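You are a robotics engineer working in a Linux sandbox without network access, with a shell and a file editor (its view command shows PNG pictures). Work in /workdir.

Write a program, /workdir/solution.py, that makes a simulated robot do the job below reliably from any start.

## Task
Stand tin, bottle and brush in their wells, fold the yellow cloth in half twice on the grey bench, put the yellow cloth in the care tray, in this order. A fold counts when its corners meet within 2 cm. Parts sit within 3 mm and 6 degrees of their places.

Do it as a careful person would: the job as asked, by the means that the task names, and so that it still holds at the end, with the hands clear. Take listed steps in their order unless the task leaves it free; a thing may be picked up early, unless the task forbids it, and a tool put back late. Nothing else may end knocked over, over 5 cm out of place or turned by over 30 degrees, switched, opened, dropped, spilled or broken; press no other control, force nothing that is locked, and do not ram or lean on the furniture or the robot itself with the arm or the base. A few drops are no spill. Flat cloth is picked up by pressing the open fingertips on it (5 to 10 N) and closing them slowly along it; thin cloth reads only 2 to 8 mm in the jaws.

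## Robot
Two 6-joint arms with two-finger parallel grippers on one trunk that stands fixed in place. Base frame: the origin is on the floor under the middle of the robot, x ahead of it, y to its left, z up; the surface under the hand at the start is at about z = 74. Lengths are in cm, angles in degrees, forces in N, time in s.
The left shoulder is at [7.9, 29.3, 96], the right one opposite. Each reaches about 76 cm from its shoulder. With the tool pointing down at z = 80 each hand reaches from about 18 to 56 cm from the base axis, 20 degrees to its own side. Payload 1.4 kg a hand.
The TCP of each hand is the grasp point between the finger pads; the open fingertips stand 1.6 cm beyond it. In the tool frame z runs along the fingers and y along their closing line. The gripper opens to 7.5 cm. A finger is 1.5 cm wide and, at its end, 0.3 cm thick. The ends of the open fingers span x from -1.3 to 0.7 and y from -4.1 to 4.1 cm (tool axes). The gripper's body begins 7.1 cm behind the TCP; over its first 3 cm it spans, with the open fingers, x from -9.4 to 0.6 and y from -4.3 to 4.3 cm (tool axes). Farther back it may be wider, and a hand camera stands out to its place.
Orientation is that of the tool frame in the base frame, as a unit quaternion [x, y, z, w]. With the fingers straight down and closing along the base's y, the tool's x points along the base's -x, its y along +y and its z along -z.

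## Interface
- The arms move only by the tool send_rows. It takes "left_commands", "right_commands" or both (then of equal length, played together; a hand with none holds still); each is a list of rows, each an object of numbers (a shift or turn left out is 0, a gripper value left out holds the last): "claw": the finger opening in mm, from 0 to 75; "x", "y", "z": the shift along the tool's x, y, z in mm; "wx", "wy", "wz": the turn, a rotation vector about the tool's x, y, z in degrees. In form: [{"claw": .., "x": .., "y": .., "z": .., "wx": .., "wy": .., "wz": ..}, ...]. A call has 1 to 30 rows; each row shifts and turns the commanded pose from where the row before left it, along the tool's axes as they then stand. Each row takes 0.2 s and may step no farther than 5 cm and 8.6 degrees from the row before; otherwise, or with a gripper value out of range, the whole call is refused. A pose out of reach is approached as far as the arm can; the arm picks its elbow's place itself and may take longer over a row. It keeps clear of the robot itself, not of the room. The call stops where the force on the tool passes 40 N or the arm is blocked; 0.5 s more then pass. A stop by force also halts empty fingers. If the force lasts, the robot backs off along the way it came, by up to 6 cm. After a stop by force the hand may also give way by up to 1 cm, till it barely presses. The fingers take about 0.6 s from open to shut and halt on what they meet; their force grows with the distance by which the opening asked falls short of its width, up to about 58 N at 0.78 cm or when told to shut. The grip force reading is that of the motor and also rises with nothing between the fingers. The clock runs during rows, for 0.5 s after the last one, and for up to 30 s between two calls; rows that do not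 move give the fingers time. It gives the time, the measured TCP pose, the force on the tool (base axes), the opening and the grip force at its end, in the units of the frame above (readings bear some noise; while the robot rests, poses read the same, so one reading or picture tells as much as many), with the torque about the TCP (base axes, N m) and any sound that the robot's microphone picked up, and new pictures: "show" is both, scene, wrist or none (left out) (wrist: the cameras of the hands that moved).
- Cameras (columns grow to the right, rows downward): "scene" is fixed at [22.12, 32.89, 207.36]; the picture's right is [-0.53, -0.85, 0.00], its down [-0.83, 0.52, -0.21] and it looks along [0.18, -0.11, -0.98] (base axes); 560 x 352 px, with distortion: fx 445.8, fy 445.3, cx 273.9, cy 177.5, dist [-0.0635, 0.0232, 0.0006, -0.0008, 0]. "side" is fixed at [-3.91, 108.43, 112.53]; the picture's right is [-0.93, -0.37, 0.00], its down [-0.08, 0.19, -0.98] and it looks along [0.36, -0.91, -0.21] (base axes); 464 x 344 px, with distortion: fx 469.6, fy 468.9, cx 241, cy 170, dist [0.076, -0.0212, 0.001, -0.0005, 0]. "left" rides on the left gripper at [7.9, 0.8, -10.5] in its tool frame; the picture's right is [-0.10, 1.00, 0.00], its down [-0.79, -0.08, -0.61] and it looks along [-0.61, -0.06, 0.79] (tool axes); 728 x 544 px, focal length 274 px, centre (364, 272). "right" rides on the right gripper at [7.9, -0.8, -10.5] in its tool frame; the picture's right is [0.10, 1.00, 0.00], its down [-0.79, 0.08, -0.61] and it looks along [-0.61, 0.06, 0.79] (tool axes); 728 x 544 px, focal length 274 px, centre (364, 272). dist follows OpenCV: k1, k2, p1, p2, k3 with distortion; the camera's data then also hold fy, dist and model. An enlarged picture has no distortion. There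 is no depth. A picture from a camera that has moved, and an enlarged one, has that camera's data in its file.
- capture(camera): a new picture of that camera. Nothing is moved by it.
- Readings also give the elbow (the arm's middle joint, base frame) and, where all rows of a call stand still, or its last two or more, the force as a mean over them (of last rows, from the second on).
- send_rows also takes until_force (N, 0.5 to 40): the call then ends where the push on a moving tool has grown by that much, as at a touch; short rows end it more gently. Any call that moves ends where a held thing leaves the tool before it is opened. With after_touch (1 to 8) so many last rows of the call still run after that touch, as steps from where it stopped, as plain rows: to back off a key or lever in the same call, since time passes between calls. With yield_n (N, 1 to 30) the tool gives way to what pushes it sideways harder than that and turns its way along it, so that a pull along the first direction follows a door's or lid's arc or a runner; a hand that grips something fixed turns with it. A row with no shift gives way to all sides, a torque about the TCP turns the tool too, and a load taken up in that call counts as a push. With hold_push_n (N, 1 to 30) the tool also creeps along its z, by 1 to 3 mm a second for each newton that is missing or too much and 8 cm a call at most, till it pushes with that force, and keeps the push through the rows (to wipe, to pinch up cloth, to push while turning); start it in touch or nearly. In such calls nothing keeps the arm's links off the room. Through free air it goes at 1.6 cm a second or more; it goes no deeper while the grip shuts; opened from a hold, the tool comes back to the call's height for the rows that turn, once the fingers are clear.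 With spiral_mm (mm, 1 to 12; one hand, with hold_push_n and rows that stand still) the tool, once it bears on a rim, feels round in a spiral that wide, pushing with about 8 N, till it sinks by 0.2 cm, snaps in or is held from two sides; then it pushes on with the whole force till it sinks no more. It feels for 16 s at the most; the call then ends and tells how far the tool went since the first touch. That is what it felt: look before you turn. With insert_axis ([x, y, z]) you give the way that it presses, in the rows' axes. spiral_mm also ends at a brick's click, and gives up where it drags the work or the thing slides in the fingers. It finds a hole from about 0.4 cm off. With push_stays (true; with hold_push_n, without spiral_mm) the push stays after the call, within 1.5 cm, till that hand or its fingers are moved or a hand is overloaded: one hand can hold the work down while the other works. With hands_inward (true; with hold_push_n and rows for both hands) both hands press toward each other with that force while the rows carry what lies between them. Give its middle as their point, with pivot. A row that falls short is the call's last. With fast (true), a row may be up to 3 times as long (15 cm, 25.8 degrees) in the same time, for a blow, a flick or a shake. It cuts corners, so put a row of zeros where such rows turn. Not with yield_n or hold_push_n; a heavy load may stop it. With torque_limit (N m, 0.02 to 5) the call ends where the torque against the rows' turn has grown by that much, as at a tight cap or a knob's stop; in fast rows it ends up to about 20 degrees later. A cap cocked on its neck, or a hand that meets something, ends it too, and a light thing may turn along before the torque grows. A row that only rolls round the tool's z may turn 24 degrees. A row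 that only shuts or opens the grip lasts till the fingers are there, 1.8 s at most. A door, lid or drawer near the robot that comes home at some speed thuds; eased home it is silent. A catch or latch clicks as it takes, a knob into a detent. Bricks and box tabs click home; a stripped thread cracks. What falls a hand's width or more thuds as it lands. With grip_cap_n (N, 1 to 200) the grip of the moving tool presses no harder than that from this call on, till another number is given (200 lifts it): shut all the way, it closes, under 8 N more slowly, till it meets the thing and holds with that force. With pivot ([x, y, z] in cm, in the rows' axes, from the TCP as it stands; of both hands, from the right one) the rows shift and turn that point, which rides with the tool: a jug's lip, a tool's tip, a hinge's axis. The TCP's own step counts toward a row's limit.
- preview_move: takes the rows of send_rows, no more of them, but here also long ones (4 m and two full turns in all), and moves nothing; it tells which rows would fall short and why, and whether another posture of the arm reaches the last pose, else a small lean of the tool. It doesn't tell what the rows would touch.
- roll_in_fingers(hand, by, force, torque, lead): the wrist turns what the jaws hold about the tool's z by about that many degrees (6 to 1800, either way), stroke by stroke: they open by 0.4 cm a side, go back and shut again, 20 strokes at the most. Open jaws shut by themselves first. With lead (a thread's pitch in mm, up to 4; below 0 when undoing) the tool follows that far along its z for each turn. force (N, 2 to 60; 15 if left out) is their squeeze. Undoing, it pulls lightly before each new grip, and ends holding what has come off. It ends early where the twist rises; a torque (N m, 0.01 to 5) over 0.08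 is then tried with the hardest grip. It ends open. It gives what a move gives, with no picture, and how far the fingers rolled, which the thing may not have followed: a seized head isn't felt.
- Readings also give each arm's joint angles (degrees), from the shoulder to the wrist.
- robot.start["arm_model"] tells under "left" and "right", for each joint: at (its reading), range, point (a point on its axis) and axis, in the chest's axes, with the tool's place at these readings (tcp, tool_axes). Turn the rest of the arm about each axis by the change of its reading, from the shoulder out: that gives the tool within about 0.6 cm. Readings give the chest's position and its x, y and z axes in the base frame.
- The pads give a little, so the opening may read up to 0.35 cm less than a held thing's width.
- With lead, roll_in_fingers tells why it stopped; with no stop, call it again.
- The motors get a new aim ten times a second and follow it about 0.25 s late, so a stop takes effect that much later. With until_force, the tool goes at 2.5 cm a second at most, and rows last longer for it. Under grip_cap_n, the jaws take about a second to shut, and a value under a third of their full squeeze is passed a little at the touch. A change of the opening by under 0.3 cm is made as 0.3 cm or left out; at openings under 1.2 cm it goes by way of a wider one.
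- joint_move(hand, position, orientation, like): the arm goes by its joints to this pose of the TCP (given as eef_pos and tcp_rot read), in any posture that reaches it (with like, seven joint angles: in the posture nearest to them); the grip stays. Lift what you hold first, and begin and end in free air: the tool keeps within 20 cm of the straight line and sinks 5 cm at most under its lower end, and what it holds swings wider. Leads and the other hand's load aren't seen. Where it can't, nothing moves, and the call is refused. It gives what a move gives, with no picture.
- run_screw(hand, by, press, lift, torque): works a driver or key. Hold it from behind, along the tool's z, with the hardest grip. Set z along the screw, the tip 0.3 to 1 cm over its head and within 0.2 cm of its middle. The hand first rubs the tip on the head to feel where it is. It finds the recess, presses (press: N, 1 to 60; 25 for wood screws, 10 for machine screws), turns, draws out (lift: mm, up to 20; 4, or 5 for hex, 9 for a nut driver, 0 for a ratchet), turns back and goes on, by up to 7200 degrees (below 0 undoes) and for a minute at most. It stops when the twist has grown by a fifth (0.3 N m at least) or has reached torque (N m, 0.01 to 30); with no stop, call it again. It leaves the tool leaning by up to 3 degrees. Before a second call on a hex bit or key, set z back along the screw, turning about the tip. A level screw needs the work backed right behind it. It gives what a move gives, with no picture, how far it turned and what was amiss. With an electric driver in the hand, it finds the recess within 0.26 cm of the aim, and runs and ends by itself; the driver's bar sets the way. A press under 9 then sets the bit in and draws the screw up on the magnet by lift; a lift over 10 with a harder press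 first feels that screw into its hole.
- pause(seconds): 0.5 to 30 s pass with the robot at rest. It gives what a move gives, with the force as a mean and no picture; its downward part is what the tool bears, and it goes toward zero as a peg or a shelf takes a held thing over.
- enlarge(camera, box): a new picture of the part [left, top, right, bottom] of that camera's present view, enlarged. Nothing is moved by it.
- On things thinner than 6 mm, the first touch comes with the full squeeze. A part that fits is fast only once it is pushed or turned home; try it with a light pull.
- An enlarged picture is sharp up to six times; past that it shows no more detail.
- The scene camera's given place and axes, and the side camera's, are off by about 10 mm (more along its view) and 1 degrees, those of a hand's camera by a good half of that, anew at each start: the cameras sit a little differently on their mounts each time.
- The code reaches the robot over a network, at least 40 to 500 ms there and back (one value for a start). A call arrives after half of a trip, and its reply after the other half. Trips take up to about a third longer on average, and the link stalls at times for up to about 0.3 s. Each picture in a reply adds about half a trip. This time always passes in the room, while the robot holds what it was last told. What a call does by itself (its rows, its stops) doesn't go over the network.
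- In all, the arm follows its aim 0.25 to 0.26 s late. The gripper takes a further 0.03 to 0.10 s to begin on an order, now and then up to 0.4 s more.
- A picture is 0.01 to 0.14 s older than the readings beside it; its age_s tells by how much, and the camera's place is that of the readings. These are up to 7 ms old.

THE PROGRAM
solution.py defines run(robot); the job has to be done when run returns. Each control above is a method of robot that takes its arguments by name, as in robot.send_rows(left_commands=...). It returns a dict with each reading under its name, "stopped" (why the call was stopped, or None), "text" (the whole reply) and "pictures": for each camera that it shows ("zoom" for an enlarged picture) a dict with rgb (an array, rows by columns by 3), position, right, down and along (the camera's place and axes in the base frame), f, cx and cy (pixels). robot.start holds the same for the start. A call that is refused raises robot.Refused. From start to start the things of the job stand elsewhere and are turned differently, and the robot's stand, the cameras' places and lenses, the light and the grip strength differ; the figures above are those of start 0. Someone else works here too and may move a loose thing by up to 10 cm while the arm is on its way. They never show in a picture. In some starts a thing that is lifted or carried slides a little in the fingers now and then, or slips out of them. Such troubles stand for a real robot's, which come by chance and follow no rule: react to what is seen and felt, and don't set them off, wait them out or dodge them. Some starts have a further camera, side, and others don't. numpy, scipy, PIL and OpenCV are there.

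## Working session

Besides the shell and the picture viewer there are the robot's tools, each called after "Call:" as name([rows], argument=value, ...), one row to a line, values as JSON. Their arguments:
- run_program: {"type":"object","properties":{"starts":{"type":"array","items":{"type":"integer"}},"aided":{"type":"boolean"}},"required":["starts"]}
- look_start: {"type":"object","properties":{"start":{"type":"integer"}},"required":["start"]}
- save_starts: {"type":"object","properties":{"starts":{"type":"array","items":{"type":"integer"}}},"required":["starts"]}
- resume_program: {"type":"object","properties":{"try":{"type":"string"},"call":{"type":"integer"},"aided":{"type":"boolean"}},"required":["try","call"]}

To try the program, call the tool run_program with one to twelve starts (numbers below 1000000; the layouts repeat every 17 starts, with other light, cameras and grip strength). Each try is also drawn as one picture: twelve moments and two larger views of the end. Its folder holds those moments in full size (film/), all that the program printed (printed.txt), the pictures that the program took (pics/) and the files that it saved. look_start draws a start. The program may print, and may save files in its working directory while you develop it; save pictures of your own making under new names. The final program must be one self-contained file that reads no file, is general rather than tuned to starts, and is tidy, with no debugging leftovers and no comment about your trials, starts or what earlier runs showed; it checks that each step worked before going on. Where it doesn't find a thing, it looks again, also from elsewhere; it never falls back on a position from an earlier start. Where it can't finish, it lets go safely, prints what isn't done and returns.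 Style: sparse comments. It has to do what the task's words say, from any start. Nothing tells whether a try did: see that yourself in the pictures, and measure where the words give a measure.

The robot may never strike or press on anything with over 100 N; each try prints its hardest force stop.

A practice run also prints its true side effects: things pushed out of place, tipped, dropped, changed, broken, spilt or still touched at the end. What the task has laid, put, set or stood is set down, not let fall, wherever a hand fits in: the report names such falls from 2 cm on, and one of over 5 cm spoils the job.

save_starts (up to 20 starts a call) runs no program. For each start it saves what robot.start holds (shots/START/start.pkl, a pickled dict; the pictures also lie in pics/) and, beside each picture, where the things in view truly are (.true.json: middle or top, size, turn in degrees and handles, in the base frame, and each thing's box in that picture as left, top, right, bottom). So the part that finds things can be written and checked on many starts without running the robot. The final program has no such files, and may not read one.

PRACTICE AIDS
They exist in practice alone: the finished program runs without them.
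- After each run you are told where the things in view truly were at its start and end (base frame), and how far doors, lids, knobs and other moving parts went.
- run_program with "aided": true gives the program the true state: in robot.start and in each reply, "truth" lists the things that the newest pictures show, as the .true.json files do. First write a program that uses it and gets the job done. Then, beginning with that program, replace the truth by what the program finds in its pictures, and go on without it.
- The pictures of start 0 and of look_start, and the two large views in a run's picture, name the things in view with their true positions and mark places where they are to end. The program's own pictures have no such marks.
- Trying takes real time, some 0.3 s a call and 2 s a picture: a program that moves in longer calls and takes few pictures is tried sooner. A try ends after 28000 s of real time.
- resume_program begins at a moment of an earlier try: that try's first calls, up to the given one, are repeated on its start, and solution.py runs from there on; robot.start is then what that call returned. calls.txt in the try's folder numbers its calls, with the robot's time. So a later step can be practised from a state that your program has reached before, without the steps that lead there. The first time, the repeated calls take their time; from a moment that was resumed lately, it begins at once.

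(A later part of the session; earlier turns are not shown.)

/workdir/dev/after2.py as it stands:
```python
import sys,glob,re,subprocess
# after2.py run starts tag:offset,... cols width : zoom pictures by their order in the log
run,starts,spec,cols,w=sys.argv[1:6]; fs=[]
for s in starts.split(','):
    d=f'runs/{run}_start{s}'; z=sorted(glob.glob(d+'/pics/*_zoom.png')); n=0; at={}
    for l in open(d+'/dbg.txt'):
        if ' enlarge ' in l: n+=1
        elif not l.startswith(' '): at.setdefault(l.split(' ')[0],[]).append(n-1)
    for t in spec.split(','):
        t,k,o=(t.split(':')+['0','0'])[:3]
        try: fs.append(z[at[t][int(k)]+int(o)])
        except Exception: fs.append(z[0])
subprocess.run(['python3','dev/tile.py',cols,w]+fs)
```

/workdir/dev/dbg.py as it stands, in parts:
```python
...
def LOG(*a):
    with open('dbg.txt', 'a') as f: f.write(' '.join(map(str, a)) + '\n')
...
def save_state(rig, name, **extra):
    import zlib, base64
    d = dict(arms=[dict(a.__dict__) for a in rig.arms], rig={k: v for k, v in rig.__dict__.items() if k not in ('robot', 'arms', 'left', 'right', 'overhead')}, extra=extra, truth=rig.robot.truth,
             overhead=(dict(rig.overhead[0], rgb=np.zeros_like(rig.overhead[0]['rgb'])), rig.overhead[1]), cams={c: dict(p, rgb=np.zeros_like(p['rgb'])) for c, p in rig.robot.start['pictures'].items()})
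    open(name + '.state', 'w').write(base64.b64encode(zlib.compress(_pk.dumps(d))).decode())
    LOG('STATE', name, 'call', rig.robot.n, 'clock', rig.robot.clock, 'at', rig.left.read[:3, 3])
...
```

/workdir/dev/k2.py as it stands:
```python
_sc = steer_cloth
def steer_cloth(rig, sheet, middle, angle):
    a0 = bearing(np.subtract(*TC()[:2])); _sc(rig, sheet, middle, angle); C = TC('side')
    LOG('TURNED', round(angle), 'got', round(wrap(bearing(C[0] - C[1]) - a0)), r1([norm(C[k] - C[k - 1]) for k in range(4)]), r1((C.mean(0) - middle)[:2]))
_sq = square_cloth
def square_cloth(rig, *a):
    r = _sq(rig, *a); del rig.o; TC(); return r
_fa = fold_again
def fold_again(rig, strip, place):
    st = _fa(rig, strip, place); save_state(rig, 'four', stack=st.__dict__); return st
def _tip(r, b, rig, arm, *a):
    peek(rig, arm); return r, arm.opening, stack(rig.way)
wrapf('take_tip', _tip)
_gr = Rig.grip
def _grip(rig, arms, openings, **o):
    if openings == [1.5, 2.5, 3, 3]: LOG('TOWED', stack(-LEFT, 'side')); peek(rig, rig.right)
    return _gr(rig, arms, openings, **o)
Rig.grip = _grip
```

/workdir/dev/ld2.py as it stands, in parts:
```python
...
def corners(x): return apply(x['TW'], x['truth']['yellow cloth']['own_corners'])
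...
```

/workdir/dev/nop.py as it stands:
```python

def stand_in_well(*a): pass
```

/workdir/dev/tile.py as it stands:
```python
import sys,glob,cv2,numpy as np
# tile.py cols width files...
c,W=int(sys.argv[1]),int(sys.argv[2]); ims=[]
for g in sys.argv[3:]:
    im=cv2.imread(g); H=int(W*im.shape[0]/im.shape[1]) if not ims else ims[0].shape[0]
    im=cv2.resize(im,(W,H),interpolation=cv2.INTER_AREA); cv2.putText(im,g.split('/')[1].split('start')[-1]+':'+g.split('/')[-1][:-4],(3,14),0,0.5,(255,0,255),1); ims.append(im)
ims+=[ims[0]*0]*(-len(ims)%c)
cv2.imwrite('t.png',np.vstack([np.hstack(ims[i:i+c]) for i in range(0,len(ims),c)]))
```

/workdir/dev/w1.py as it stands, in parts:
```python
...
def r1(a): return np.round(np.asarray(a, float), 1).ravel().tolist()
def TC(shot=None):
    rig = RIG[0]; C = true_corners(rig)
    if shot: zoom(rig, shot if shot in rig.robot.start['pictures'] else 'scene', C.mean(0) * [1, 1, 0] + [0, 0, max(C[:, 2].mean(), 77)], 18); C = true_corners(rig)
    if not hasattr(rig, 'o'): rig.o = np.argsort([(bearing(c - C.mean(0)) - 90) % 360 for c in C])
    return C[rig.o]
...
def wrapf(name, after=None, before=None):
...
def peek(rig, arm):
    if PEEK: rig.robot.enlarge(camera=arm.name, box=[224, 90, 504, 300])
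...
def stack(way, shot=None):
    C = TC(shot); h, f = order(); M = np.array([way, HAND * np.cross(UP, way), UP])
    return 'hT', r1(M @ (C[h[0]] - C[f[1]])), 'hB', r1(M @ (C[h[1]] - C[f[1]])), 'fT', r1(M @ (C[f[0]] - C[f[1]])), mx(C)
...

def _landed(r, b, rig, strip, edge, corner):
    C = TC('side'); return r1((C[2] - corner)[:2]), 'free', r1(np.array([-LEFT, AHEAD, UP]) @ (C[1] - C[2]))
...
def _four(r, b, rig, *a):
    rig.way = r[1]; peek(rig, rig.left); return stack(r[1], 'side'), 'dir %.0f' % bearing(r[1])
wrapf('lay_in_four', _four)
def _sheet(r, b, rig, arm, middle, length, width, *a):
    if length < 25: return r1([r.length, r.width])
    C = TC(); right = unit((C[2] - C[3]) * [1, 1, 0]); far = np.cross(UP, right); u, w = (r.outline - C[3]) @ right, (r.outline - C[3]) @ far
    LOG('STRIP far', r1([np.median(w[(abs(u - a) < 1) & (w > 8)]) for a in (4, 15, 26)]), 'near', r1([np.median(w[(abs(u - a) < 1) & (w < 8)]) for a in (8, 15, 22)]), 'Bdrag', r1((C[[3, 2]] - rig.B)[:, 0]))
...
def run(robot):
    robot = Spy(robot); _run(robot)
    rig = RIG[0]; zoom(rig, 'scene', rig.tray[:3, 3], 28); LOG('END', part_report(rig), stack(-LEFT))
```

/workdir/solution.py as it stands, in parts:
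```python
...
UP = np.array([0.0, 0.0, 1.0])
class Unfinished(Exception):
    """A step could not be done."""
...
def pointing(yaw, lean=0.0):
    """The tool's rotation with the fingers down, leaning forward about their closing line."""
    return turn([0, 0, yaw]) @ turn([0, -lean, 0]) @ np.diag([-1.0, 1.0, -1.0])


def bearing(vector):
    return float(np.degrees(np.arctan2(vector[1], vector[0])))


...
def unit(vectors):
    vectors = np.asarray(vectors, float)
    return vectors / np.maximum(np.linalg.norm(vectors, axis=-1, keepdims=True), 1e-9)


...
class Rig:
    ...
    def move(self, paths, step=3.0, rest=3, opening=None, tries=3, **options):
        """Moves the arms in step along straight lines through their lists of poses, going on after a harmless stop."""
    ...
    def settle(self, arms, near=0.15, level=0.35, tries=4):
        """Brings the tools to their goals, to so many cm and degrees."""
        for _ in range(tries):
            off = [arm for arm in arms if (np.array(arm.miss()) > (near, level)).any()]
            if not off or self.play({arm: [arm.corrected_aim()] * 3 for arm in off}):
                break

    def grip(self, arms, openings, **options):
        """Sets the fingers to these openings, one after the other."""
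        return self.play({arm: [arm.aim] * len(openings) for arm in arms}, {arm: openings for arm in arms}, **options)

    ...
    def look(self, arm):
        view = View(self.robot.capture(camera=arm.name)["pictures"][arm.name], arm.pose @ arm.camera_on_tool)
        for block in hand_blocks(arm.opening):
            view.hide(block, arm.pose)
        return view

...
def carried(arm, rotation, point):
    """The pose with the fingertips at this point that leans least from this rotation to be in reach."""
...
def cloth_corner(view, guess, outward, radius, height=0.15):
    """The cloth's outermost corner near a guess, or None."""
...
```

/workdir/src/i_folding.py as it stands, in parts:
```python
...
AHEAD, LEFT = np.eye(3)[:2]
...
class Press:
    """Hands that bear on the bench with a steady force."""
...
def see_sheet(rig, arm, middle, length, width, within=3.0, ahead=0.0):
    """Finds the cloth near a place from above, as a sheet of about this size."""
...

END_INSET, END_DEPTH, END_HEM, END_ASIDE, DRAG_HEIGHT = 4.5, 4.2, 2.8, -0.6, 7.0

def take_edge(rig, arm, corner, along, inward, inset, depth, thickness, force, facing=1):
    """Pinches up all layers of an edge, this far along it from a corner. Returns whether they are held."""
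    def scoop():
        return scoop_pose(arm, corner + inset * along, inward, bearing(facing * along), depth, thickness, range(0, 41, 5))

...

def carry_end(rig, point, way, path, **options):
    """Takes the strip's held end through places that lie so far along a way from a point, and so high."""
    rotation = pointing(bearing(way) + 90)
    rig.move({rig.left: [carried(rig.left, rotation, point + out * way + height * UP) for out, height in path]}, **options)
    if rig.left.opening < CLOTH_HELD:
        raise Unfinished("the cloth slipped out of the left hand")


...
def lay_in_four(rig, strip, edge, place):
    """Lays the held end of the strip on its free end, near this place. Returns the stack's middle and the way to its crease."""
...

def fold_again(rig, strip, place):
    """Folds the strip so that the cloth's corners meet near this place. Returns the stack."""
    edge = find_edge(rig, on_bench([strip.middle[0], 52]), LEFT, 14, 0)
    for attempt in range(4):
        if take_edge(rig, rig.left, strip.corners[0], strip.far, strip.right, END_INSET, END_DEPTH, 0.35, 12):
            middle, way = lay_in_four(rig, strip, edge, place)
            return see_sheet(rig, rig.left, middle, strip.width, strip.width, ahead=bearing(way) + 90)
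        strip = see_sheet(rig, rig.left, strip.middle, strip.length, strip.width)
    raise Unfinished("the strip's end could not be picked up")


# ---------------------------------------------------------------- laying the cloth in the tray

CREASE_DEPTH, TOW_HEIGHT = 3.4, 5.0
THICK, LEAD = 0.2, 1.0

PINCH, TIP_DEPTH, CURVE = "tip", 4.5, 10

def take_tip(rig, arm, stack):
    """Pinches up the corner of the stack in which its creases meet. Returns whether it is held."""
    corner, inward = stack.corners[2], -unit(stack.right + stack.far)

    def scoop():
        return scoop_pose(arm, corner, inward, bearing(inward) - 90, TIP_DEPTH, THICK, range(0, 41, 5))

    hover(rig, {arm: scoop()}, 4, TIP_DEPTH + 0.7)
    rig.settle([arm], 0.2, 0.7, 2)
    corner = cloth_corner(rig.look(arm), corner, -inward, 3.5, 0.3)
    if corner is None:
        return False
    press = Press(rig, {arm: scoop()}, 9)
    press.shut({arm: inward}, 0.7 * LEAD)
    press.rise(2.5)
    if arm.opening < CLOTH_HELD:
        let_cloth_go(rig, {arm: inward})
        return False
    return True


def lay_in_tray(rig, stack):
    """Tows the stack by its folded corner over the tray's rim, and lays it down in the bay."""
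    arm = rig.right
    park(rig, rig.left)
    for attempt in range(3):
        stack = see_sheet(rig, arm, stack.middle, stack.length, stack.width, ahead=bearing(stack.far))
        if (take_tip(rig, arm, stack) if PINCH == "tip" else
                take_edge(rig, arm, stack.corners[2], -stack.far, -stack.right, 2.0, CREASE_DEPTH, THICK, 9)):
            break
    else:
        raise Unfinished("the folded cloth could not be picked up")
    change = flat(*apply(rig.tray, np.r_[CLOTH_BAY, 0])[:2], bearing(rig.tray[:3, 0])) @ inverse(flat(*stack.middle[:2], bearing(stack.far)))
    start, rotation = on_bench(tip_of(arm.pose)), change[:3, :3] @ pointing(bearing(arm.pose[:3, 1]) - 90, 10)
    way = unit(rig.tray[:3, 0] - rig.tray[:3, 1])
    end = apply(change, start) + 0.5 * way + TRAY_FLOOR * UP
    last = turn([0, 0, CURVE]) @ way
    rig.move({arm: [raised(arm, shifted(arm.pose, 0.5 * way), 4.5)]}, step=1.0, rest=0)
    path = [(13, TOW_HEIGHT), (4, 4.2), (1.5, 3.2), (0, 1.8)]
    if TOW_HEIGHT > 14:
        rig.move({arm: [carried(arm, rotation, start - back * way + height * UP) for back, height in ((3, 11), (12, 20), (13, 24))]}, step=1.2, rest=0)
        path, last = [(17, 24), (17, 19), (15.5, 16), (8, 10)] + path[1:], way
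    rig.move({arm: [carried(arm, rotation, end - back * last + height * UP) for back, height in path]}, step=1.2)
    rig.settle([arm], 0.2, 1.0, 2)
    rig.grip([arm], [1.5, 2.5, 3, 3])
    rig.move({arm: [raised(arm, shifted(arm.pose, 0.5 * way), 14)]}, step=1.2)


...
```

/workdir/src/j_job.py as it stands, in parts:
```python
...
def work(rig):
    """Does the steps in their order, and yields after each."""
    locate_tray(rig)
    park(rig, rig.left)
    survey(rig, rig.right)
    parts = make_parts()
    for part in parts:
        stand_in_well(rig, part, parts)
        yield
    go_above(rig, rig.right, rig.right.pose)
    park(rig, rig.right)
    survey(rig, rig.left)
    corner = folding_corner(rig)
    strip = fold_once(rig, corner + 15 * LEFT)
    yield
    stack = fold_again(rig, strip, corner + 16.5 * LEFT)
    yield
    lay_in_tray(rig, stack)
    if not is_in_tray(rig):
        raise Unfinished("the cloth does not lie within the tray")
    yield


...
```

View /workdir/t.png

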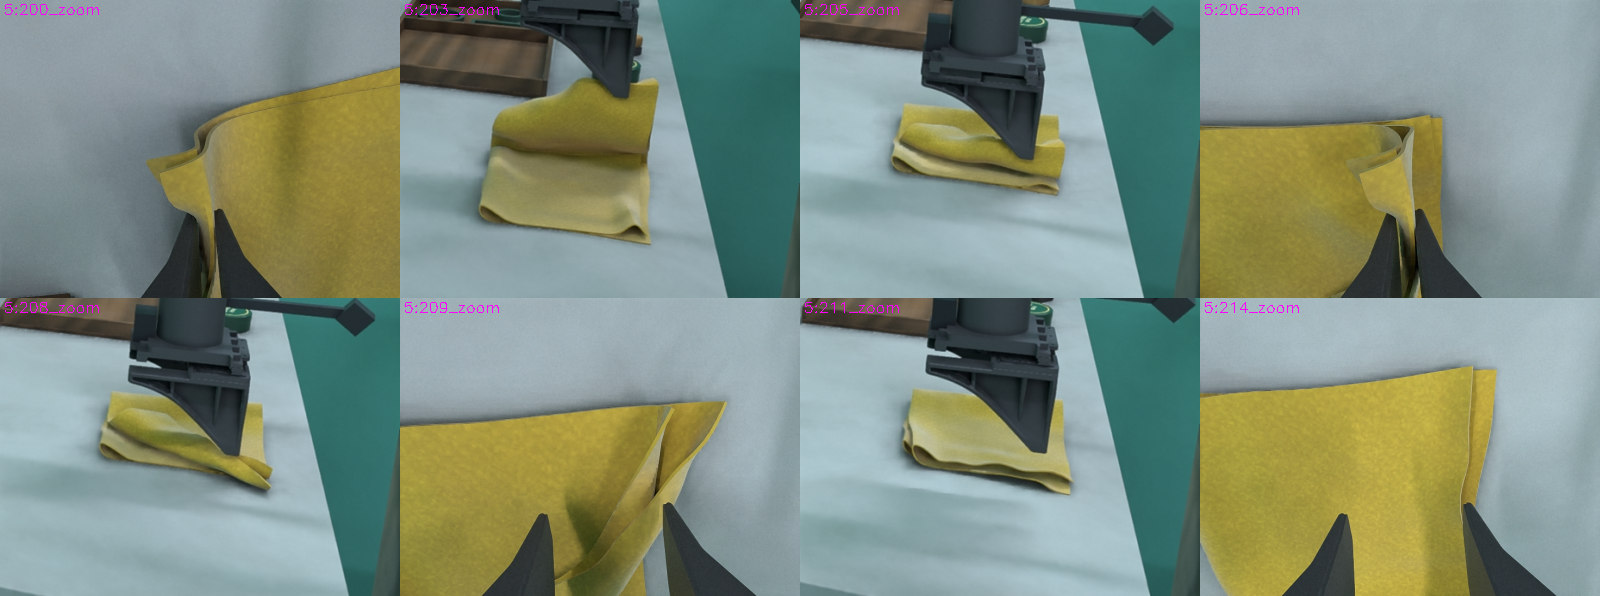

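```bash
cd /workdir; cp -r src bak/src_k; python3 - <<'E'
import re
s=open('src/i_folding.py').read()
a=s.index('def carry_end('); b=s.index('# ---------------------------------------------------------------- laying the cloth in the tray')
new='''def lay_in_four(rig, strip):
    """Brings the held end of the strip over on to its other end, and smooths it out."""
    arm, corner, way = rig.left, strip.corners[1], strip.right

    def follow(path, **options):
        end = corner + (END_INSET + END_ASIDE) * strip.far - (END_DEPTH + END_HEM) * way
        rig.move({arm: [carried(arm, pointing(bearing(strip.far)), end + out * way + height * UP) for out, height in path]}, **options)

    follow([(-19, 7), (-13.5, 9.5), (-9, 9.5), (-5, 7)], step=1.2)
    seen = cloth_corner(rig.look(arm), corner, unit(way - strip.far), 3, 0.3)
    corner = corner if seen is None else seen
    follow([(-1.5, 4), (0, 2.5)], step=1.0)
    rig.settle([arm], 0.15, 1.0, 2)
    rig.grip([arm], [1.3, 2, 3, 4, 4, 4])
    follow([(0, WIPE), (8, WIPE), (9, 7)], step=0.8)


def fold_again(rig, strip):
    """Folds the strip from left to right. Returns the stack."""
    for attempt in range(4):
        if take_edge(rig, rig.left, strip.corners[0], strip.far, strip.right, END_INSET, END_DEPTH, 0.35, 12):
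            lay_in_four(rig, strip)
            return see_sheet(rig, rig.left, strip.middle + strip.length / 4 * strip.right, strip.width, strip.width, ahead=bearing(strip.far))
        strip = see_sheet(rig, rig.left, strip.middle, strip.length, strip.width)
    raise Unfinished("the strip's end could not be picked up")


'''
s=s[:a]+new+s[b:]
s=s.replace("END_INSET, END_DEPTH, END_HEM, END_ASIDE, DRAG_HEIGHT = 4.5, 4.2, 2.8, -0.6, 7.0","END_INSET, END_DEPTH, END_HEM, END_ASIDE, WIPE = 3.0, 3.6, 1.2, 0.4, 0.9")
s=s.replace("CREASE_DEPTH, TOW_HEIGHT = 3.4, 5.0","CREASE_DEPTH, TOW_HEIGHT = 3.4, 4.5")
s=s.replace("-stack.far, -stack.right, 2.0, CREASE_DEPTH, THICK, 9))","-stack.far, -stack.right, 3.0, CREASE_DEPTH, THICK, 12, -1))")
s=s.replace("press = Press(rig, {arm: scoop()}, 9)","press = Press(rig, {arm: scoop()}, TIP_FORCE)").replace('PINCH, TIP_DEPTH, CURVE = "tip", 4.5, 10','PINCH, TIP_DEPTH, CURVE, TIP_FORCE = "tip", 4.5, 10, 11')
open('src/i_folding.py','w').write(s)
j=open('src/j_job.py').read().replace("fold_again(rig, strip, corner + 16.5 * LEFT)","fold_again(rig, strip)"); open('src/j_job.py','w').write(j)
w=open('dev/w1.py').read()
a=w.index("def _landed("); b=w.index("def _sheet(")
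w=w[:a]+'''def _four(r, b, rig, strip):
    rig.way = strip.right; peek(rig, rig.left); return stack(-LEFT, 'side'), 'moved', r1((TC()[2] - b)[:2])
wrapf('lay_in_four', _four, lambda *a: TC()[2])
'''+w[b:]
w=w.replace("stack(rig.way)","stack(-LEFT)")
open('dev/w1.py','w').write(w)
k=open('dev/k2.py').read()
k=k.replace("def fold_again(rig, strip, place):\n    st = _fa(rig, strip, place)","def fold_again(rig, strip):\n    save_state(rig, 'strip', strip=strip.__dict__); st = _fa(rig, strip)").replace("stack(rig.way)","stack(-LEFT)")
k=k.replace("    return _gr(rig, arms, openings, **o)","    r = _gr(rig, arms, openings, **o)\n    if openings == [1.3, 2, 3, 4, 4, 4]: LOG('OPENED', stack(-LEFT, 'side'))\n    return r")
open('dev/k2.py','w').write(k)
E
cat > dev/k3.py <<'E'
def VARY(k):
    i = [0, 1, 2, 3, 4, 5, 6, 7, 9, 12, 14, 16].index(k)
    return dict(END_INSET=(3.0, 4.5)[i % 2], END_DEPTH=(3.6, 4.2)[i // 2 % 2], WIPE=(0.9, 1.4, 0.6)[i // 4], THICK=(0.5, 0.3, 0.5)[i % 3], PINCH='side' if i % 3 == 2 else 'tip')
E
cat > dev/ksum.sh <<'E'
#!/bin/bash
for d in $(ls -d runs/$1_start* | sort -t t -k3 -n); do echo "== ${d#*start} $(grep '^V ' $d/dbg.txt | sed 's/END_//g')"; grep -E "^(${2:-LAY_IN_TWO|OPENED|LAY_IN_FOUR|TAKE_TIP|IS_IN}|UNF|PRINT Not)|Error" $d/dbg.txt | sed -E 's/[][(),{}:]//g; s/ True//; s/LAY_IN_//; s/IS_IN_//; s/TAKE_//' | tr -d "'" | cut -c1-150; done
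E
dev/build.sh dev/dbg.py dev/w1.py dev/nop.py dev/k2.py dev/k3.py; python3 -m pyflakes solution.py 2>/dev/null | head; python3 -c "import solution"
```

```text
(no output)
```

Call:
run_program(starts=[0,1,2,3,4,5,6,7,9,12,14,16], aided=true)

```text
start 0: the program ran to its end; ended at 276 s after 222 calls; force stops 0; side effects: none; picture: runs/055_start0/film.png
truly, at the start (base frame, cm): green wax tin middle [28.4, 0.7, 75.2], turned -108.0 degrees; wooden polishing brush middle [29.3, -17.4, 75.4], turned 47.0 degrees; leather cream bottle middle [30.2, -25.4, 77.4], turned -87.0 degrees; yellow cloth middle [41.6, 27.6, 74.1], its own corners [[28.5, 45.5, 74.1], [23.9, 15.6, 74.1], [53.9, 10.4, 74.1], [58.4, 40.3, 74.1]], 100% lying open; grey bench top [63.8, 0.3, 74.0], turned -90.0 degrees; care tray top [47.5, -7.0, 74.6], turned -90.0 degrees; wooden care tray middle [47.5, -14.2, 75.2], turned -90.0 degrees
truly, at the end (base frame, cm): green wax tin middle [28.4, 0.7, 75.2], turned -108.0 degrees; wooden polishing brush middle [29.3, -17.4, 75.4], turned 47.0 degrees; leather cream bottle middle [30.2, -25.4, 77.4], turned -87.0 degrees; yellow cloth middle [46.9, -6.0, 75.4], its own corners [[41.2, -14.9, 74.7], [40.2, -11.4, 74.7], [40.6, -12.2, 76.1], [43.0, -13.9, 76.2]], 26% lying open; grey bench top [63.8, 0.3, 74.0], turned -90.0 degrees; care tray top [47.5, -7.0, 74.6], turned -90.0 degrees; wooden care tray middle [47.5, -14.2, 75.2], turned -90.0 degrees

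start 1: the program ran to its end; ended at 318 s after 219 calls; force stops 0; side effects: none; picture: runs/055_start1/film.png
truly, at the start (base frame, cm): green wax tin middle [38.7, -9.0, 75.2], turned -86.0 degrees; wooden polishing brush middle [40.3, -30.0, 75.4], turned 2.0 degrees; leather cream bottle middle [38.3, -39.3, 77.4], turned -66.0 degrees; yellow cloth middle [53.2, 15.3, 74.1], its own corners [[37.3, 30.7, 74.1], [37.8, 0.5, 74.1], [68.2, 0.4, 74.1], [67.6, 30.7, 74.1]], 100% lying open; grey bench top [73.7, -9.7, 74.0], turned -90.0 degrees; care tray top [57.5, -17.0, 74.6], turned -90.0 degrees; wooden care tray middle [57.5, -24.2, 75.2], turned -90.0 degrees
truly, at the end (base frame, cm): green wax tin middle [35.6, -14.0, 75.2], turned -89.0 degrees; wooden polishing brush middle [40.3, -30.0, 75.4], turned 2.0 degrees; leather cream bottle middle [38.3, -39.3, 77.4], turned -66.0 degrees; yellow cloth middle [58.2, -17.3, 75.1], its own corners [[51.1, -25.7, 74.8], [51.3, -25.1, 74.7], [52.8, -24.0, 76.0], [52.7, -25.0, 76.2]], 26% lying open; grey bench top [73.7, -9.7, 74.0], turned -90.0 degrees; care tray top [57.5, -17.0, 74.6], turned -90.0 degrees; glue brush middle [14.2, 70.6, 76.3], turned -170.0 degrees; white charger middle [27.7, 81.8, 86.6], turned -90.0 degrees; glue-caked board middle [-8.3, 79.6, 77.0], turned -179.0 degrees; wooden care tray middle [57.5, -24.2, 75.2], turned -90.0 degrees

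start 2: the program ran to its end; ended at 323 s after 212 calls; force stops 0; side effects: none; picture: runs/055_start2/film.png
truly, at the start (base frame, cm): green wax tin middle [35.9, -5.9, 75.2], turned -87.0 degrees; wooden polishing brush middle [34.9, -18.1, 75.4], turned 150.0 degrees; leather cream bottle middle [33.8, -34.1, 77.4], turned -108.0 degrees; yellow cloth middle [53.1, 21.5, 74.1], its own corners [[38.0, 37.8, 74.1], [36.9, 7.5, 74.1], [67.3, 5.8, 74.1], [68.4, 36.1, 74.1]], 100% lying open; grey bench top [68.7, -4.7, 74.0], turned -90.0 degrees; care tray top [52.5, -12.0, 74.6], turned -90.0 degrees; wooden care tray middle [52.5, -19.2, 75.2], turned -90.0 degrees
truly, at the end (base frame, cm): green wax tin middle [35.9, -5.9, 75.2], turned -87.0 degrees; wooden polishing brush middle [34.9, -18.1, 75.4], turned 150.0 degrees; leather cream bottle middle [33.8, -34.1, 77.4], turned -108.0 degrees; yellow cloth middle [53.4, -10.7, 75.2], its own corners [[48.2, -20.4, 75.0], [48.5, -19.8, 74.9], [47.4, -16.4, 75.2], [48.5, -18.7, 76.1]], 26% lying open; grey bench top [68.7, -4.7, 74.0], turned -90.0 degrees; care tray top [52.5, -12.0, 74.6], turned -90.0 degrees; glue brush middle [9.2, 75.6, 76.3], turned -170.0 degrees; white charger middle [22.7, 86.8, 86.6], turned -90.0 degrees; wooden care tray middle [52.5, -19.2, 75.2], turned -90.0 degrees
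truly, parts that move: brown mailer right front ear turns from 90 (shut) to 0 (open) degrees: -0 at the start, -0 to -0 on the way, -0 at the end; brown mailer front wall turns from 90 (shut) to 0 (open) degrees: 0 at the start, 0 to 0 on the way, 0 at the end

start 3: the program ran to its end; ended at 329 s after 216 calls; force stops 0; side effects: none; picture: runs/055_start3/film.png
truly, at the start (base frame, cm): green wax tin middle [37.1, -15.5, 75.2], turned -101.0 degrees; wooden polishing brush middle [39.1, -28.6, 75.4], turned -126.0 degrees; leather cream bottle middle [42.6, -36.1, 77.4], turned -73.0 degrees; yellow cloth middle [54.0, 18.8, 74.1], its own corners [[37.0, 33.1, 74.1], [39.7, 2.9, 74.1], [70.0, 5.0, 74.1], [67.3, 35.2, 74.1]], 100% lying open; grey bench top [73.7, -9.7, 74.0], turned -90.0 degrees; care tray top [57.5, -17.0, 74.6], turned -90.0 degrees; wooden care tray middle [57.5, -24.2, 75.2], turned -90.0 degrees
truly, at the end (base frame, cm): green wax tin middle [37.1, -15.5, 75.2], turned -101.0 degrees; wooden polishing brush middle [39.1, -28.6, 75.4], turned -126.0 degrees; leather cream bottle middle [42.6, -36.1, 77.4], turned -73.0 degrees; yellow cloth middle [56.5, -9.9, 75.6], its own corners [[46.7, 2.0, 74.7], [51.0, 3.9, 75.1], [52.3, -24.8, 75.0], [54.1, -18.1, 74.7]], 39% lying open; grey bench top [73.7, -9.7, 74.0], turned -90.0 degrees; care tray top [57.5, -17.0, 74.6], turned -90.0 degrees; glue brush middle [14.2, 70.6, 76.3], turned -170.0 degrees; white charger middle [27.7, 81.8, 86.6], turned -90.0 degrees; crusted glue pot middle [-8.1, 79.6, 81.3], turned 180.0 degrees; glue-caked board middle [-8.3, 79.6, 77.0], turned -179.0 degrees; wooden care tray middle [57.5, -24.2, 75.2], turned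 -90.0 degrees

start 4: the program ran to its end; ended at 332 s after 215 calls; force stops 0; side effects: none; picture: runs/055_start4/film.png
truly, at the start (base frame, cm): green wax tin middle [39.8, -11.7, 75.2], turned -80.0 degrees; wooden polishing brush middle [40.3, -25.4, 75.4], turned -136.0 degrees; leather cream bottle middle [42.4, -36.7, 77.4], turned -73.0 degrees; yellow cloth middle [53.2, 19.4, 74.1], its own corners [[37.5, 35.1, 74.1], [37.6, 4.8, 74.1], [67.9, 4.3, 74.1], [67.9, 34.5, 74.1]], 100% lying open; grey bench top [73.7, -9.7, 74.0], turned -90.0 degrees; care tray top [57.5, -17.0, 74.6], turned -90.0 degrees; wooden care tray middle [57.5, -24.2, 75.2], turned -90.0 degrees
truly, at the end (base frame, cm): green wax tin middle [39.8, -11.7, 75.2], turned -80.0 degrees; wooden polishing brush middle [40.3, -25.4, 75.4], turned -136.0 degrees; leather cream bottle middle [42.4, -36.7, 77.4], turned -73.0 degrees; yellow cloth middle [59.3, -15.7, 75.3], its own corners [[52.6, -24.1, 74.7], [51.0, -21.6, 75.0], [54.3, -22.6, 76.3], [54.2, -23.5, 76.8]], 27% lying open; grey bench top [73.7, -9.7, 74.0], turned -90.0 degrees; care tray top [57.5, -17.0, 74.6], turned -90.0 degrees; glue brush middle [14.2, 70.6, 76.3], turned -170.0 degrees; white charger middle [27.7, 81.8, 86.6], turned -90.0 degrees; crusted glue pot middle [-8.1, 79.6, 81.3], turned 180.0 degrees; wooden care tray middle [57.5, -24.2, 75.2], turned -90.0 degrees; glue-caked board middle [-8.3, 79.6, 77.0], turned -179.0 degrees

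start 5: the program ran to its end; ended at 283 s after 218 calls; force stops 0; side effects: none; picture: runs/055_start5/film.png
truly, at the start (base frame, cm): green wax tin middle [39.3, -16.3, 75.2], turned -105.0 degrees; wooden polishing brush middle [40.0, -29.9, 75.4], turned 47.0 degrees; leather cream bottle middle [40.9, -39.4, 77.4], turned -84.0 degrees; yellow cloth middle [54.2, 11.4, 74.1], its own corners [[38.5, 27.0, 74.1], [38.6, -3.2, 74.1], [69.0, -3.7, 74.1], [68.9, 26.6, 74.1]], 100% lying open; grey bench top [73.7, -9.7, 74.0], turned -90.0 degrees; care tray top [57.5, -17.0, 74.6], turned -90.0 degrees
truly, at the end (base frame, cm): green wax tin middle [39.3, -16.3, 75.2], turned -105.0 degrees; wooden polishing brush middle [40.0, -29.9, 75.4], turned 47.0 degrees; leather cream bottle middle [40.9, -39.4, 77.4], turned -84.0 degrees; yellow cloth middle [59.2, -15.1, 75.2], its own corners [[51.5, -23.0, 74.7], [52.7, -23.0, 74.8], [54.2, -21.1, 76.7], [53.2, -22.0, 76.1]], 26% lying open; grey bench top [73.7, -9.7, 74.0], turned -90.0 degrees; care tray top [57.5, -17.0, 74.6], turned -90.0 degrees; glue brush middle [14.2, 70.6, 76.3], turned -170.0 degrees; white charger middle [27.7, 81.8, 86.6], turned -90.0 degrees; crusted glue pot middle [-8.1, 79.6, 81.3], turned 180.0 degrees; glue-caked board middle [-8.3, 79.6, 77.0], turned -179.0 degrees

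start 6: the program ran to its end; ended at 309 s after 217 calls; force stops 0; side effects: none; picture: runs/055_start6/film.png
truly, at the start (base frame, cm): green wax tin middle [35.3, -5.2, 75.2], turned -113.0 degrees; wooden polishing brush middle [34.1, -18.5, 75.4], turned -114.0 degrees; leather cream bottle middle [36.0, -28.0, 77.4], turned -86.0 degrees; yellow cloth middle [53.0, 25.0, 74.1], its own corners [[33.6, 35.8, 74.1], [42.0, 6.7, 74.1], [71.3, 14.5, 74.1], [63.0, 43.6, 74.1]], 100% lying open; grey bench top [68.8, 0.3, 74.0], turned -90.0 degrees; care tray top [52.5, -7.0, 74.6], turned -90.0 degrees; wooden care tray middle [52.5, -14.2, 75.2], turned -90.0 degrees
truly, at the end (base frame, cm): green wax tin middle [35.3, -5.2, 75.2], turned -113.0 degrees; wooden polishing brush middle [34.1, -18.5, 75.4], turned -114.0 degrees; leather cream bottle middle [36.0, -28.0, 77.4], turned -86.0 degrees; yellow cloth middle [51.7, -5.6, 75.4], its own corners [[46.7, -15.6, 74.7], [47.8, -6.6, 74.7], [45.9, -11.6, 76.8], [47.7, -13.0, 77.7]], 27% lying open; grey bench top [68.8, 0.3, 74.0], turned -90.0 degrees; care tray top [52.5, -7.0, 74.6], turned -90.0 degrees

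start 7: the program ran to its end; ended at 265 s after 208 calls; force stops 0; side effects: none; picture: runs/055_start7/film.png
truly, at the start (base frame, cm): green wax tin middle [39.6, -16.5, 75.2], turned -90.0 degrees; wooden polishing brush middle [39.1, -28.1, 75.4], turned 129.0 degrees; leather cream bottle middle [39.2, -36.9, 77.4], turned -101.0 degrees; yellow cloth middle [55.9, 14.1, 74.1], its own corners [[36.8, 25.4, 74.1], [44.4, -3.9, 74.1], [74.0, 3.2, 74.1], [66.4, 32.5, 74.1]], 100% lying open; grey bench top [73.7, -9.7, 74.0], turned -90.0 degrees; care tray top [57.5, -17.0, 74.6], turned -90.0 degrees
truly, at the end (base frame, cm): green wax tin middle [39.6, -16.5, 75.2], turned -90.0 degrees; wooden polishing brush middle [39.1, -28.1, 75.4], turned 129.0 degrees; leather cream bottle middle [39.2, -36.9, 77.4], turned -101.0 degrees; yellow cloth middle [58.4, -16.6, 75.1], its own corners [[50.8, -24.9, 75.0], [51.1, -23.6, 74.7], [51.8, -22.5, 76.1], [52.1, -23.2, 76.0]], 28% lying open; grey bench top [73.7, -9.7, 74.0], turned -90.0 degrees; care tray top [57.5, -17.0, 74.6], turned -90.0 degrees; glue brush middle [14.2, 70.6, 76.3], turned -170.0 degrees; white charger middle [27.7, 81.8, 86.6], turned -90.0 degrees; crusted glue pot middle [-8.1, 79.6, 81.3], turned 180.0 degrees; glue-caked board middle [-8.3, 79.6, 77.0], turned -179.0 degrees; wooden care tray middle [57.5, -24.2, 75.2], turned -90.0 degrees

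start 9: the program ran to its end; ended at 328 s after 208 calls; force stops 0; side effects: none; picture: runs/055_start9/film.png
truly, at the start (base frame, cm): green wax tin middle [27.8, -16.7, 75.2], turned -108.0 degrees; wooden polishing brush middle [30.3, -30.4, 75.4], turned 147.0 degrees; leather cream bottle middle [28.3, -40.7, 77.4], turned -88.0 degrees; yellow cloth middle [46.8, 11.5, 74.1], its own corners [[34.3, 29.8, 74.1], [28.7, 0.1, 74.1], [58.5, -6.1, 74.1], [64.0, 23.6, 74.1]], 100% lying open; grey bench top [63.7, -14.7, 74.0], turned -90.0 degrees; care tray top [47.5, -22.0, 74.6], turned -90.0 degrees; wooden care tray middle [47.5, -29.2, 75.2], turned -90.0 degrees
truly, at the end (base frame, cm): green wax tin middle [27.8, -16.7, 75.2], turned -108.0 degrees; wooden polishing brush middle [30.3, -30.4, 75.4], turned 147.0 degrees; leather cream bottle middle [28.3, -40.7, 77.4], turned -88.0 degrees; yellow cloth middle [49.2, -20.2, 75.2], its own corners [[41.4, -28.2, 74.7], [42.4, -28.1, 74.8], [42.9, -25.8, 75.6], [43.5, -27.2, 76.5]], 27% lying open; grey bench top [63.7, -14.7, 74.0], turned -90.0 degrees; care tray top [47.5, -22.0, 74.6], turned -90.0 degrees; glue brush middle [4.2, 65.6, 76.3], turned -170.0 degrees; wooden care tray middle [47.5, -29.2, 75.2], turned -90.0 degrees; crusted glue pot middle [-18.1, 74.6, 81.3], turned 180.0 degrees; thread spool middle [15.4, 93.3, 79.6], turned 180.0 degrees; glue-caked board middle [-18.3, 74.6, 77.0], turned -179.0 degrees

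start 12: the program ran to its end; ended at 321 s after 214 calls; force stops 0; side effects: none; picture: runs/055_start12/film.png
truly, at the start (base frame, cm): green wax tin middle [28.6, -11.1, 75.2], turned -91.0 degrees; wooden polishing brush middle [27.0, -20.4, 75.4], turned -164.0 degrees; leather cream bottle middle [27.4, -34.0, 77.4], turned -68.0 degrees; yellow cloth middle [40.5, 13.2, 74.1], its own corners [[24.7, 28.8, 74.1], [25.0, -1.5, 74.1], [55.3, -1.8, 74.1], [55.1, 28.5, 74.1]], 100% lying open; grey bench top [63.7, -9.7, 74.0], turned -90.0 degrees; care tray top [47.5, -17.0, 74.6], turned -90.0 degrees; wooden care tray middle [47.5, -24.2, 75.2], turned -90.0 degrees
truly, at the end (base frame, cm): green wax tin middle [28.6, -11.1, 75.2], turned -91.0 degrees; wooden polishing brush middle [27.0, -20.4, 75.4], turned -164.0 degrees; leather cream bottle middle [27.4, -34.0, 77.4], turned -68.0 degrees; yellow cloth middle [46.6, -16.6, 75.1], its own corners [[40.0, -25.5, 74.8], [40.2, -25.1, 74.7], [40.4, -22.1, 76.2], [40.8, -23.5, 76.1]], 26% lying open; grey bench top [63.7, -9.7, 74.0], turned -90.0 degrees; care tray top [47.5, -17.0, 74.6], turned -90.0 degrees; white charger middle [17.7, 81.8, 86.6], turned -90.0 degrees; wooden care tray middle [47.5, -24.2, 75.2], turned -90.0 degrees

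start 14: the program ran to its end; ended at 346 s after 208 calls; force stops 0; side effects: none; picture: runs/055_start14/film.png
truly, at the start (base frame, cm): green wax tin middle [34.4, -5.9, 75.2], turned -117.0 degrees; wooden polishing brush middle [36.1, -17.8, 75.4], turned -19.0 degrees; leather cream bottle middle [37.7, -32.2, 77.4], turned -96.0 degrees; yellow cloth middle [48.2, 19.6, 74.1], its own corners [[31.8, 34.5, 74.1], [33.3, 4.3, 74.1], [63.7, 5.2, 74.1], [62.1, 35.5, 74.1]], 100% lying open; grey bench top [68.7, -4.7, 74.0], turned -90.0 degrees; care tray top [52.5, -12.0, 74.6], turned -90.0 degrees; wooden care tray middle [52.5, -19.2, 75.2], turned -90.0 degrees
truly, at the end (base frame, cm): green wax tin middle [34.4, -5.9, 75.2], turned -117.0 degrees; wooden polishing brush middle [36.1, -17.8, 75.4], turned -19.0 degrees; leather cream bottle middle [37.7, -32.2, 77.4], turned -96.0 degrees; yellow cloth middle [53.1, -11.2, 75.3], its own corners [[47.1, -20.1, 74.7], [46.6, -16.3, 74.7], [46.5, -17.2, 76.0], [47.9, -19.1, 76.3]], 27% lying open; grey bench top [68.7, -4.7, 74.0], turned -90.0 degrees; care tray top [52.5, -12.0, 74.6], turned -90.0 degrees; glue brush middle [9.2, 75.6, 76.3], turned -170.0 degrees; white charger middle [22.7, 86.8, 86.6], turned -90.0 degrees; wooden care tray middle [52.5, -19.2, 75.2], turned -90.0 degrees

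start 16: the program ran to its end; ended at 332 s after 213 calls; force stops 0; side effects: none; picture: runs/055_start16/film.png
truly, at the start (base frame, cm): green wax tin middle [40.1, -14.1, 75.2], turned -82.0 degrees; wooden polishing brush middle [39.8, -29.2, 75.4], turned -110.0 degrees; leather cream bottle middle [41.8, -39.3, 77.4], turned -67.0 degrees; yellow cloth middle [57.4, 11.6, 74.1], its own corners [[41.8, 27.4, 74.1], [41.7, -2.9, 74.1], [72.0, -3.6, 74.1], [72.2, 26.6, 74.1]], 100% lying open; grey bench top [73.7, -14.7, 74.0], turned -90.0 degrees; care tray top [57.5, -22.0, 74.6], turned -90.0 degrees; wooden care tray middle [57.5, -29.2, 75.2], turned -90.0 degrees
truly, at the end (base frame, cm): green wax tin middle [40.1, -14.1, 75.2], turned -82.0 degrees; wooden polishing brush middle [39.8, -29.2, 75.4], turned -110.0 degrees; leather cream bottle middle [41.8, -39.3, 77.4], turned -67.0 degrees; yellow cloth middle [57.6, -20.7, 75.5], its own corners [[52.1, -19.7, 74.7], [52.3, -16.1, 74.7], [51.6, -27.7, 75.8], [51.6, -28.4, 74.9]], 26% lying open; grey bench top [73.7, -14.7, 74.0], turned -90.0 degrees; care tray top [57.5, -22.0, 74.6], turned -90.0 degrees; wooden care tray middle [57.5, -29.2, 75.2], turned -90.0 degrees
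```

```bash
cd /workdir; dev/ksum.sh 055
```

```text
== 0 V INSET=3.0 DEPTH=3.6 WIPE=0.9 THICK=0.5 PINCH=tip
TWO 1.5 -0.2 0.4 1.3 0.3 0.1
OPENED hT -4.3 2.5 3.6 hB -8.6 1.4 1.7 fT -0.0 1.0 0.3 max 8.9
FOUR hT -3.3 0.1 3.7 hB -4.2 -2.0 3.1 fT -0.0 0.2 0.0 max 5.7 moved 3.3 -6.6
TIP False 5.16 hT -3.3 0.1 3.7 hB -4.2 -2.0 3.1 fT -0.0 0.2 0.0 max 5.7
TIP 0.34 hT -2.5 1.5 3.1 hB -3.5 -0.7 2.2 fT -0.0 0.1 0.7 max 4.3
TRAY hT 2.5 2.8 1.5 hB 0.8 0.4 1.4 fT 3.5 1.0 0.0 max 4.0 at -6.2 1.1 1.4
== 1 V INSET=4.5 DEPTH=3.6 WIPE=0.9 THICK=0.3 PINCH=tip
TWO 0.7 -0.2 0.3 0.4 -0.0 0.2
OPENED hT -1.4 1.5 2.7 hB -6.5 1.5 2.2 fT 0.1 0.3 0.2 max 7.0
FOUR hT -0.4 1.6 1.4 hB -0.8 2.3 1.3 fT 0.1 0.2 0.1 max 2.8 moved 0.1 -0.1
TIP 0.25 hT -0.4 1.4 1.3 hB -1.3 1.6 1.2 fT 0.1 0.1 0.1 max 2.4
TRAY hT -0.1 1.4 1.5 hB -1.1 1.5 1.3 fT 0.6 -0.2 0.1 max 2.7 at -5.5 -0.8 1.4
== 2 V INSET=3.0 DEPTH=4.2 WIPE=0.9 THICK=0.5 PINCH=side
TWO 0.1 -0.4 0.3 0.5 0.1 0.3
OPENED hT -5.1 0.4 3.2 hB -4.1 0.4 1.8 fT -0.0 0.4 0.3 max 6.0
FOUR hT -1.3 0.9 1.4 hB -3.7 0.2 0.7 fT 0.0 0.0 0.2 max 3.8 moved 0.0 -0.1
TRAY hT -1.1 -0.0 1.2 hB -3.4 -1.1 0.3 fT 0.6 -0.3 0.1 max 4.1 at -4.3 0.4 1.3
== 3 V INSET=4.5 DEPTH=4.2 WIPE=0.9 THICK=0.5 PINCH=tip
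TWO -0.4 -0.2 1.4 -2.7 -0.1 0.6
OPENED hT -4.2 -1.5 3.9 hB -6.4 1.3 5.1 fT 0.2 -2.8 0.6 max 9.0
FOUR hT -0.0 -1.0 1.4 hB -2.3 -0.5 4.1 fT 0.2 -2.8 0.6 max 4.9 moved -0.1 0.3
TIP 0.28 hT 0.3 4.1 0.6 hB -0.4 1.5 2.4 fT 0.2 -2.9 0.5 max 7.0
TRAY False hT 22.0 3.0 -0.4 hB 28.7 1.2 -0.1 fT 1.9 -4.3 -0.4 max 28.7 at -6.5 15.0 0.9
PRINT Not done put the cloth in the tray the cloth does not lie within the tray.
== 4 V INSET=3.0 DEPTH=3.6 WIPE=1.4 THICK=0.3 PINCH=tip
TWO 0.8 -0.5 0.3 0.7 -0.1 0.1
OPENED hT -3.2 1.1 3.5 hB -5.4 0.7 3.4 fT 0.2 0.7 0.1 max 6.5
FOUR hT -0.5 1.9 2.2 hB -1.8 1.7 1.6 fT 0.1 0.4 0.1 max 2.9 moved -0.1 -0.0
TIP 0.8 hT -0.5 1.5 1.9 hB -1.6 1.5 1.5 fT 0.2 0.3 0.1 max 2.7
TRAY hT 1.8 3.2 1.8 hB 0.9 3.3 1.3 fT 2.5 1.7 -0.3 max 4.1 at -4.5 1.2 1.7
== 5 V INSET=4.5 DEPTH=3.6 WIPE=1.4 THICK=0.5 PINCH=side
TWO 0.9 -2.0 2.4 0.0 0.2 0.3
OPENED hT -1.9 1.8 2.8 hB -3.8 2.6 2.9 fT -0.2 -0.1 0.2 max 5.4
FOUR hT -0.8 1.3 1.3 hB -1.7 2.6 2.3 fT -0.2 -0.4 0.0 max 4.1 moved 0.0 0.0
TRAY hT -1.0 0.5 1.3 hB -1.9 1.5 1.9 fT -0.0 -1.2 -0.1 max 3.9 at -4.6 1.9 1.6
== 6 V INSET=3.0 DEPTH=4.2 WIPE=1.4 THICK=0.5 PINCH=tip
TWO 0.7 -0.3 0.2 0.4 0.2 0.2
OPENED hT -4.5 0.5 2.3 hB -4.3 0.1 2.3 fT -0.1 0.3 0.2 max 5.1
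FOUR hT -2.1 1.7 2.1 hB -3.8 -0.2 1.5 fT -0.1 -0.2 0.0 max 4.1 moved 0.0 0.0
TIP 0.27 hT -2.3 0.9 1.9 hB -3.7 -1.3 1.1 fT -0.1 -0.4 -0.1 max 4.1
TRAY hT 6.4 -0.1 3.0 hB 5.0 -1.9 2.1 fT 9.0 -1.1 0.0 max 9.1 at -5.5 2.5 2.0
== 7 V INSET=4.5 DEPTH=4.2 WIPE=1.4 THICK=0.3 PINCH=tip
TWO 1.2 -0.3 0.3 0.2 0.2 0.2
OPENED hT -3.4 1.6 3.4 hB -3.6 1.6 3.4 fT -0.0 0.1 0.3 max 5.2
FOUR hT -1.8 1.2 1.9 hB -2.3 1.0 1.9 fT 0.0 0.0 0.2 max 3.1 moved -0.2 0.5
TIP 0.29 hT -1.9 0.7 1.6 hB -2.4 0.5 1.7 fT 0.0 -0.4 0.0 max 3.1
TRAY hT -0.4 1.0 1.3 hB -1.1 0.7 1.4 fT 1.3 -0.3 0.3 max 2.8 at -6.0 0.6 1.4
== 9 V INSET=3.0 DEPTH=3.6 WIPE=0.6 THICK=0.5 PINCH=side
TWO 0.5 -0.1 0.2 -0.0 0.4 0.2
OPENED hT -4.6 1.0 2.5 hB -4.8 1.1 2.6 fT -0.3 -0.3 0.0 max 5.6
FOUR hT -1.7 1.3 2.0 hB -2.5 0.6 1.0 fT -0.2 -0.6 0.0 max 3.1 moved 0.7 -3.3
TRAY hT -0.9 1.1 1.7 hB -2.3 0.5 0.8 fT 0.1 -1.0 -0.1 max 3.0 at -5.0 1.9 1.4
== 12 V INSET=4.5 DEPTH=3.6 WIPE=0.6 THICK=0.5 PINCH=tip
TWO 0.7 -0.4 0.4 0.5 0.0 0.3
OPENED hT -2.4 1.5 2.8 hB -3.6 1.1 2.1 fT 0.1 0.4 0.2 max 4.3
FOUR hT -1.6 0.9 1.5 hB -2.9 0.7 1.7 fT 0.1 -0.1 0.1 max 3.5 moved 0.3 -2.7
TIP 0.22 hT -1.7 0.9 1.4 hB -3.1 0.6 1.6 fT 0.0 -0.1 0.1 max 3.5
TRAY hT -1.6 0.6 1.4 hB -3.0 0.2 1.5 fT 0.4 -0.2 0.1 max 3.7 at -7.1 0.1 1.4
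== 14 V INSET=3.0 DEPTH=4.2 WIPE=0.6 THICK=0.3 PINCH=tip
TWO 0.7 -0.3 0.4 0.9 0.1 0.2
OPENED hT -4.7 1.5 4.5 hB -4.8 0.1 3.3 fT 0.1 0.6 0.2 max 6.7
FOUR hT -1.3 0.9 1.5 hB -2.7 -0.4 1.2 fT 0.1 -0.0 0.2 max 3.0 moved 0.6 -2.8
TIP 0.25 hT -1.3 0.4 1.4 hB -2.7 -1.1 1.0 fT 0.1 -0.2 0.1 max 3.1
TRAY hT 2.8 1.3 1.6 hB 0.9 -0.1 1.3 fT 3.8 0.5 0.0 max 3.8 at -5.5 1.0 1.4
== 16 V INSET=4.5 DEPTH=4.2 WIPE=0.6 THICK=0.5 PINCH=side
TWO 0.3 -0.2 0.2 0.2 -0.1 0.2
OPENED hT -1.1 2.0 2.4 hB -4.7 1.6 0.9 fT -0.0 0.1 0.2 max 5.0
FOUR hT -0.6 1.3 0.9 hB -3.3 1.2 1.1 fT 0.1 0.1 0.1 max 3.7 moved -0.0 -5.0
TRAY hT 12.3 -0.6 0.2 hB 11.6 -0.6 1.1 fT 3.6 -0.2 0.0 max 12.3 at -5.6 6.2 1.0
```

```bash
cd /workdir; python3 dev/after2.py 055 1,4,7,12,14,2 OPENED,LAY_IN_FOUR,LAY_IN_FOUR:0:-1,END 4 400
```

```text
(no output)
```

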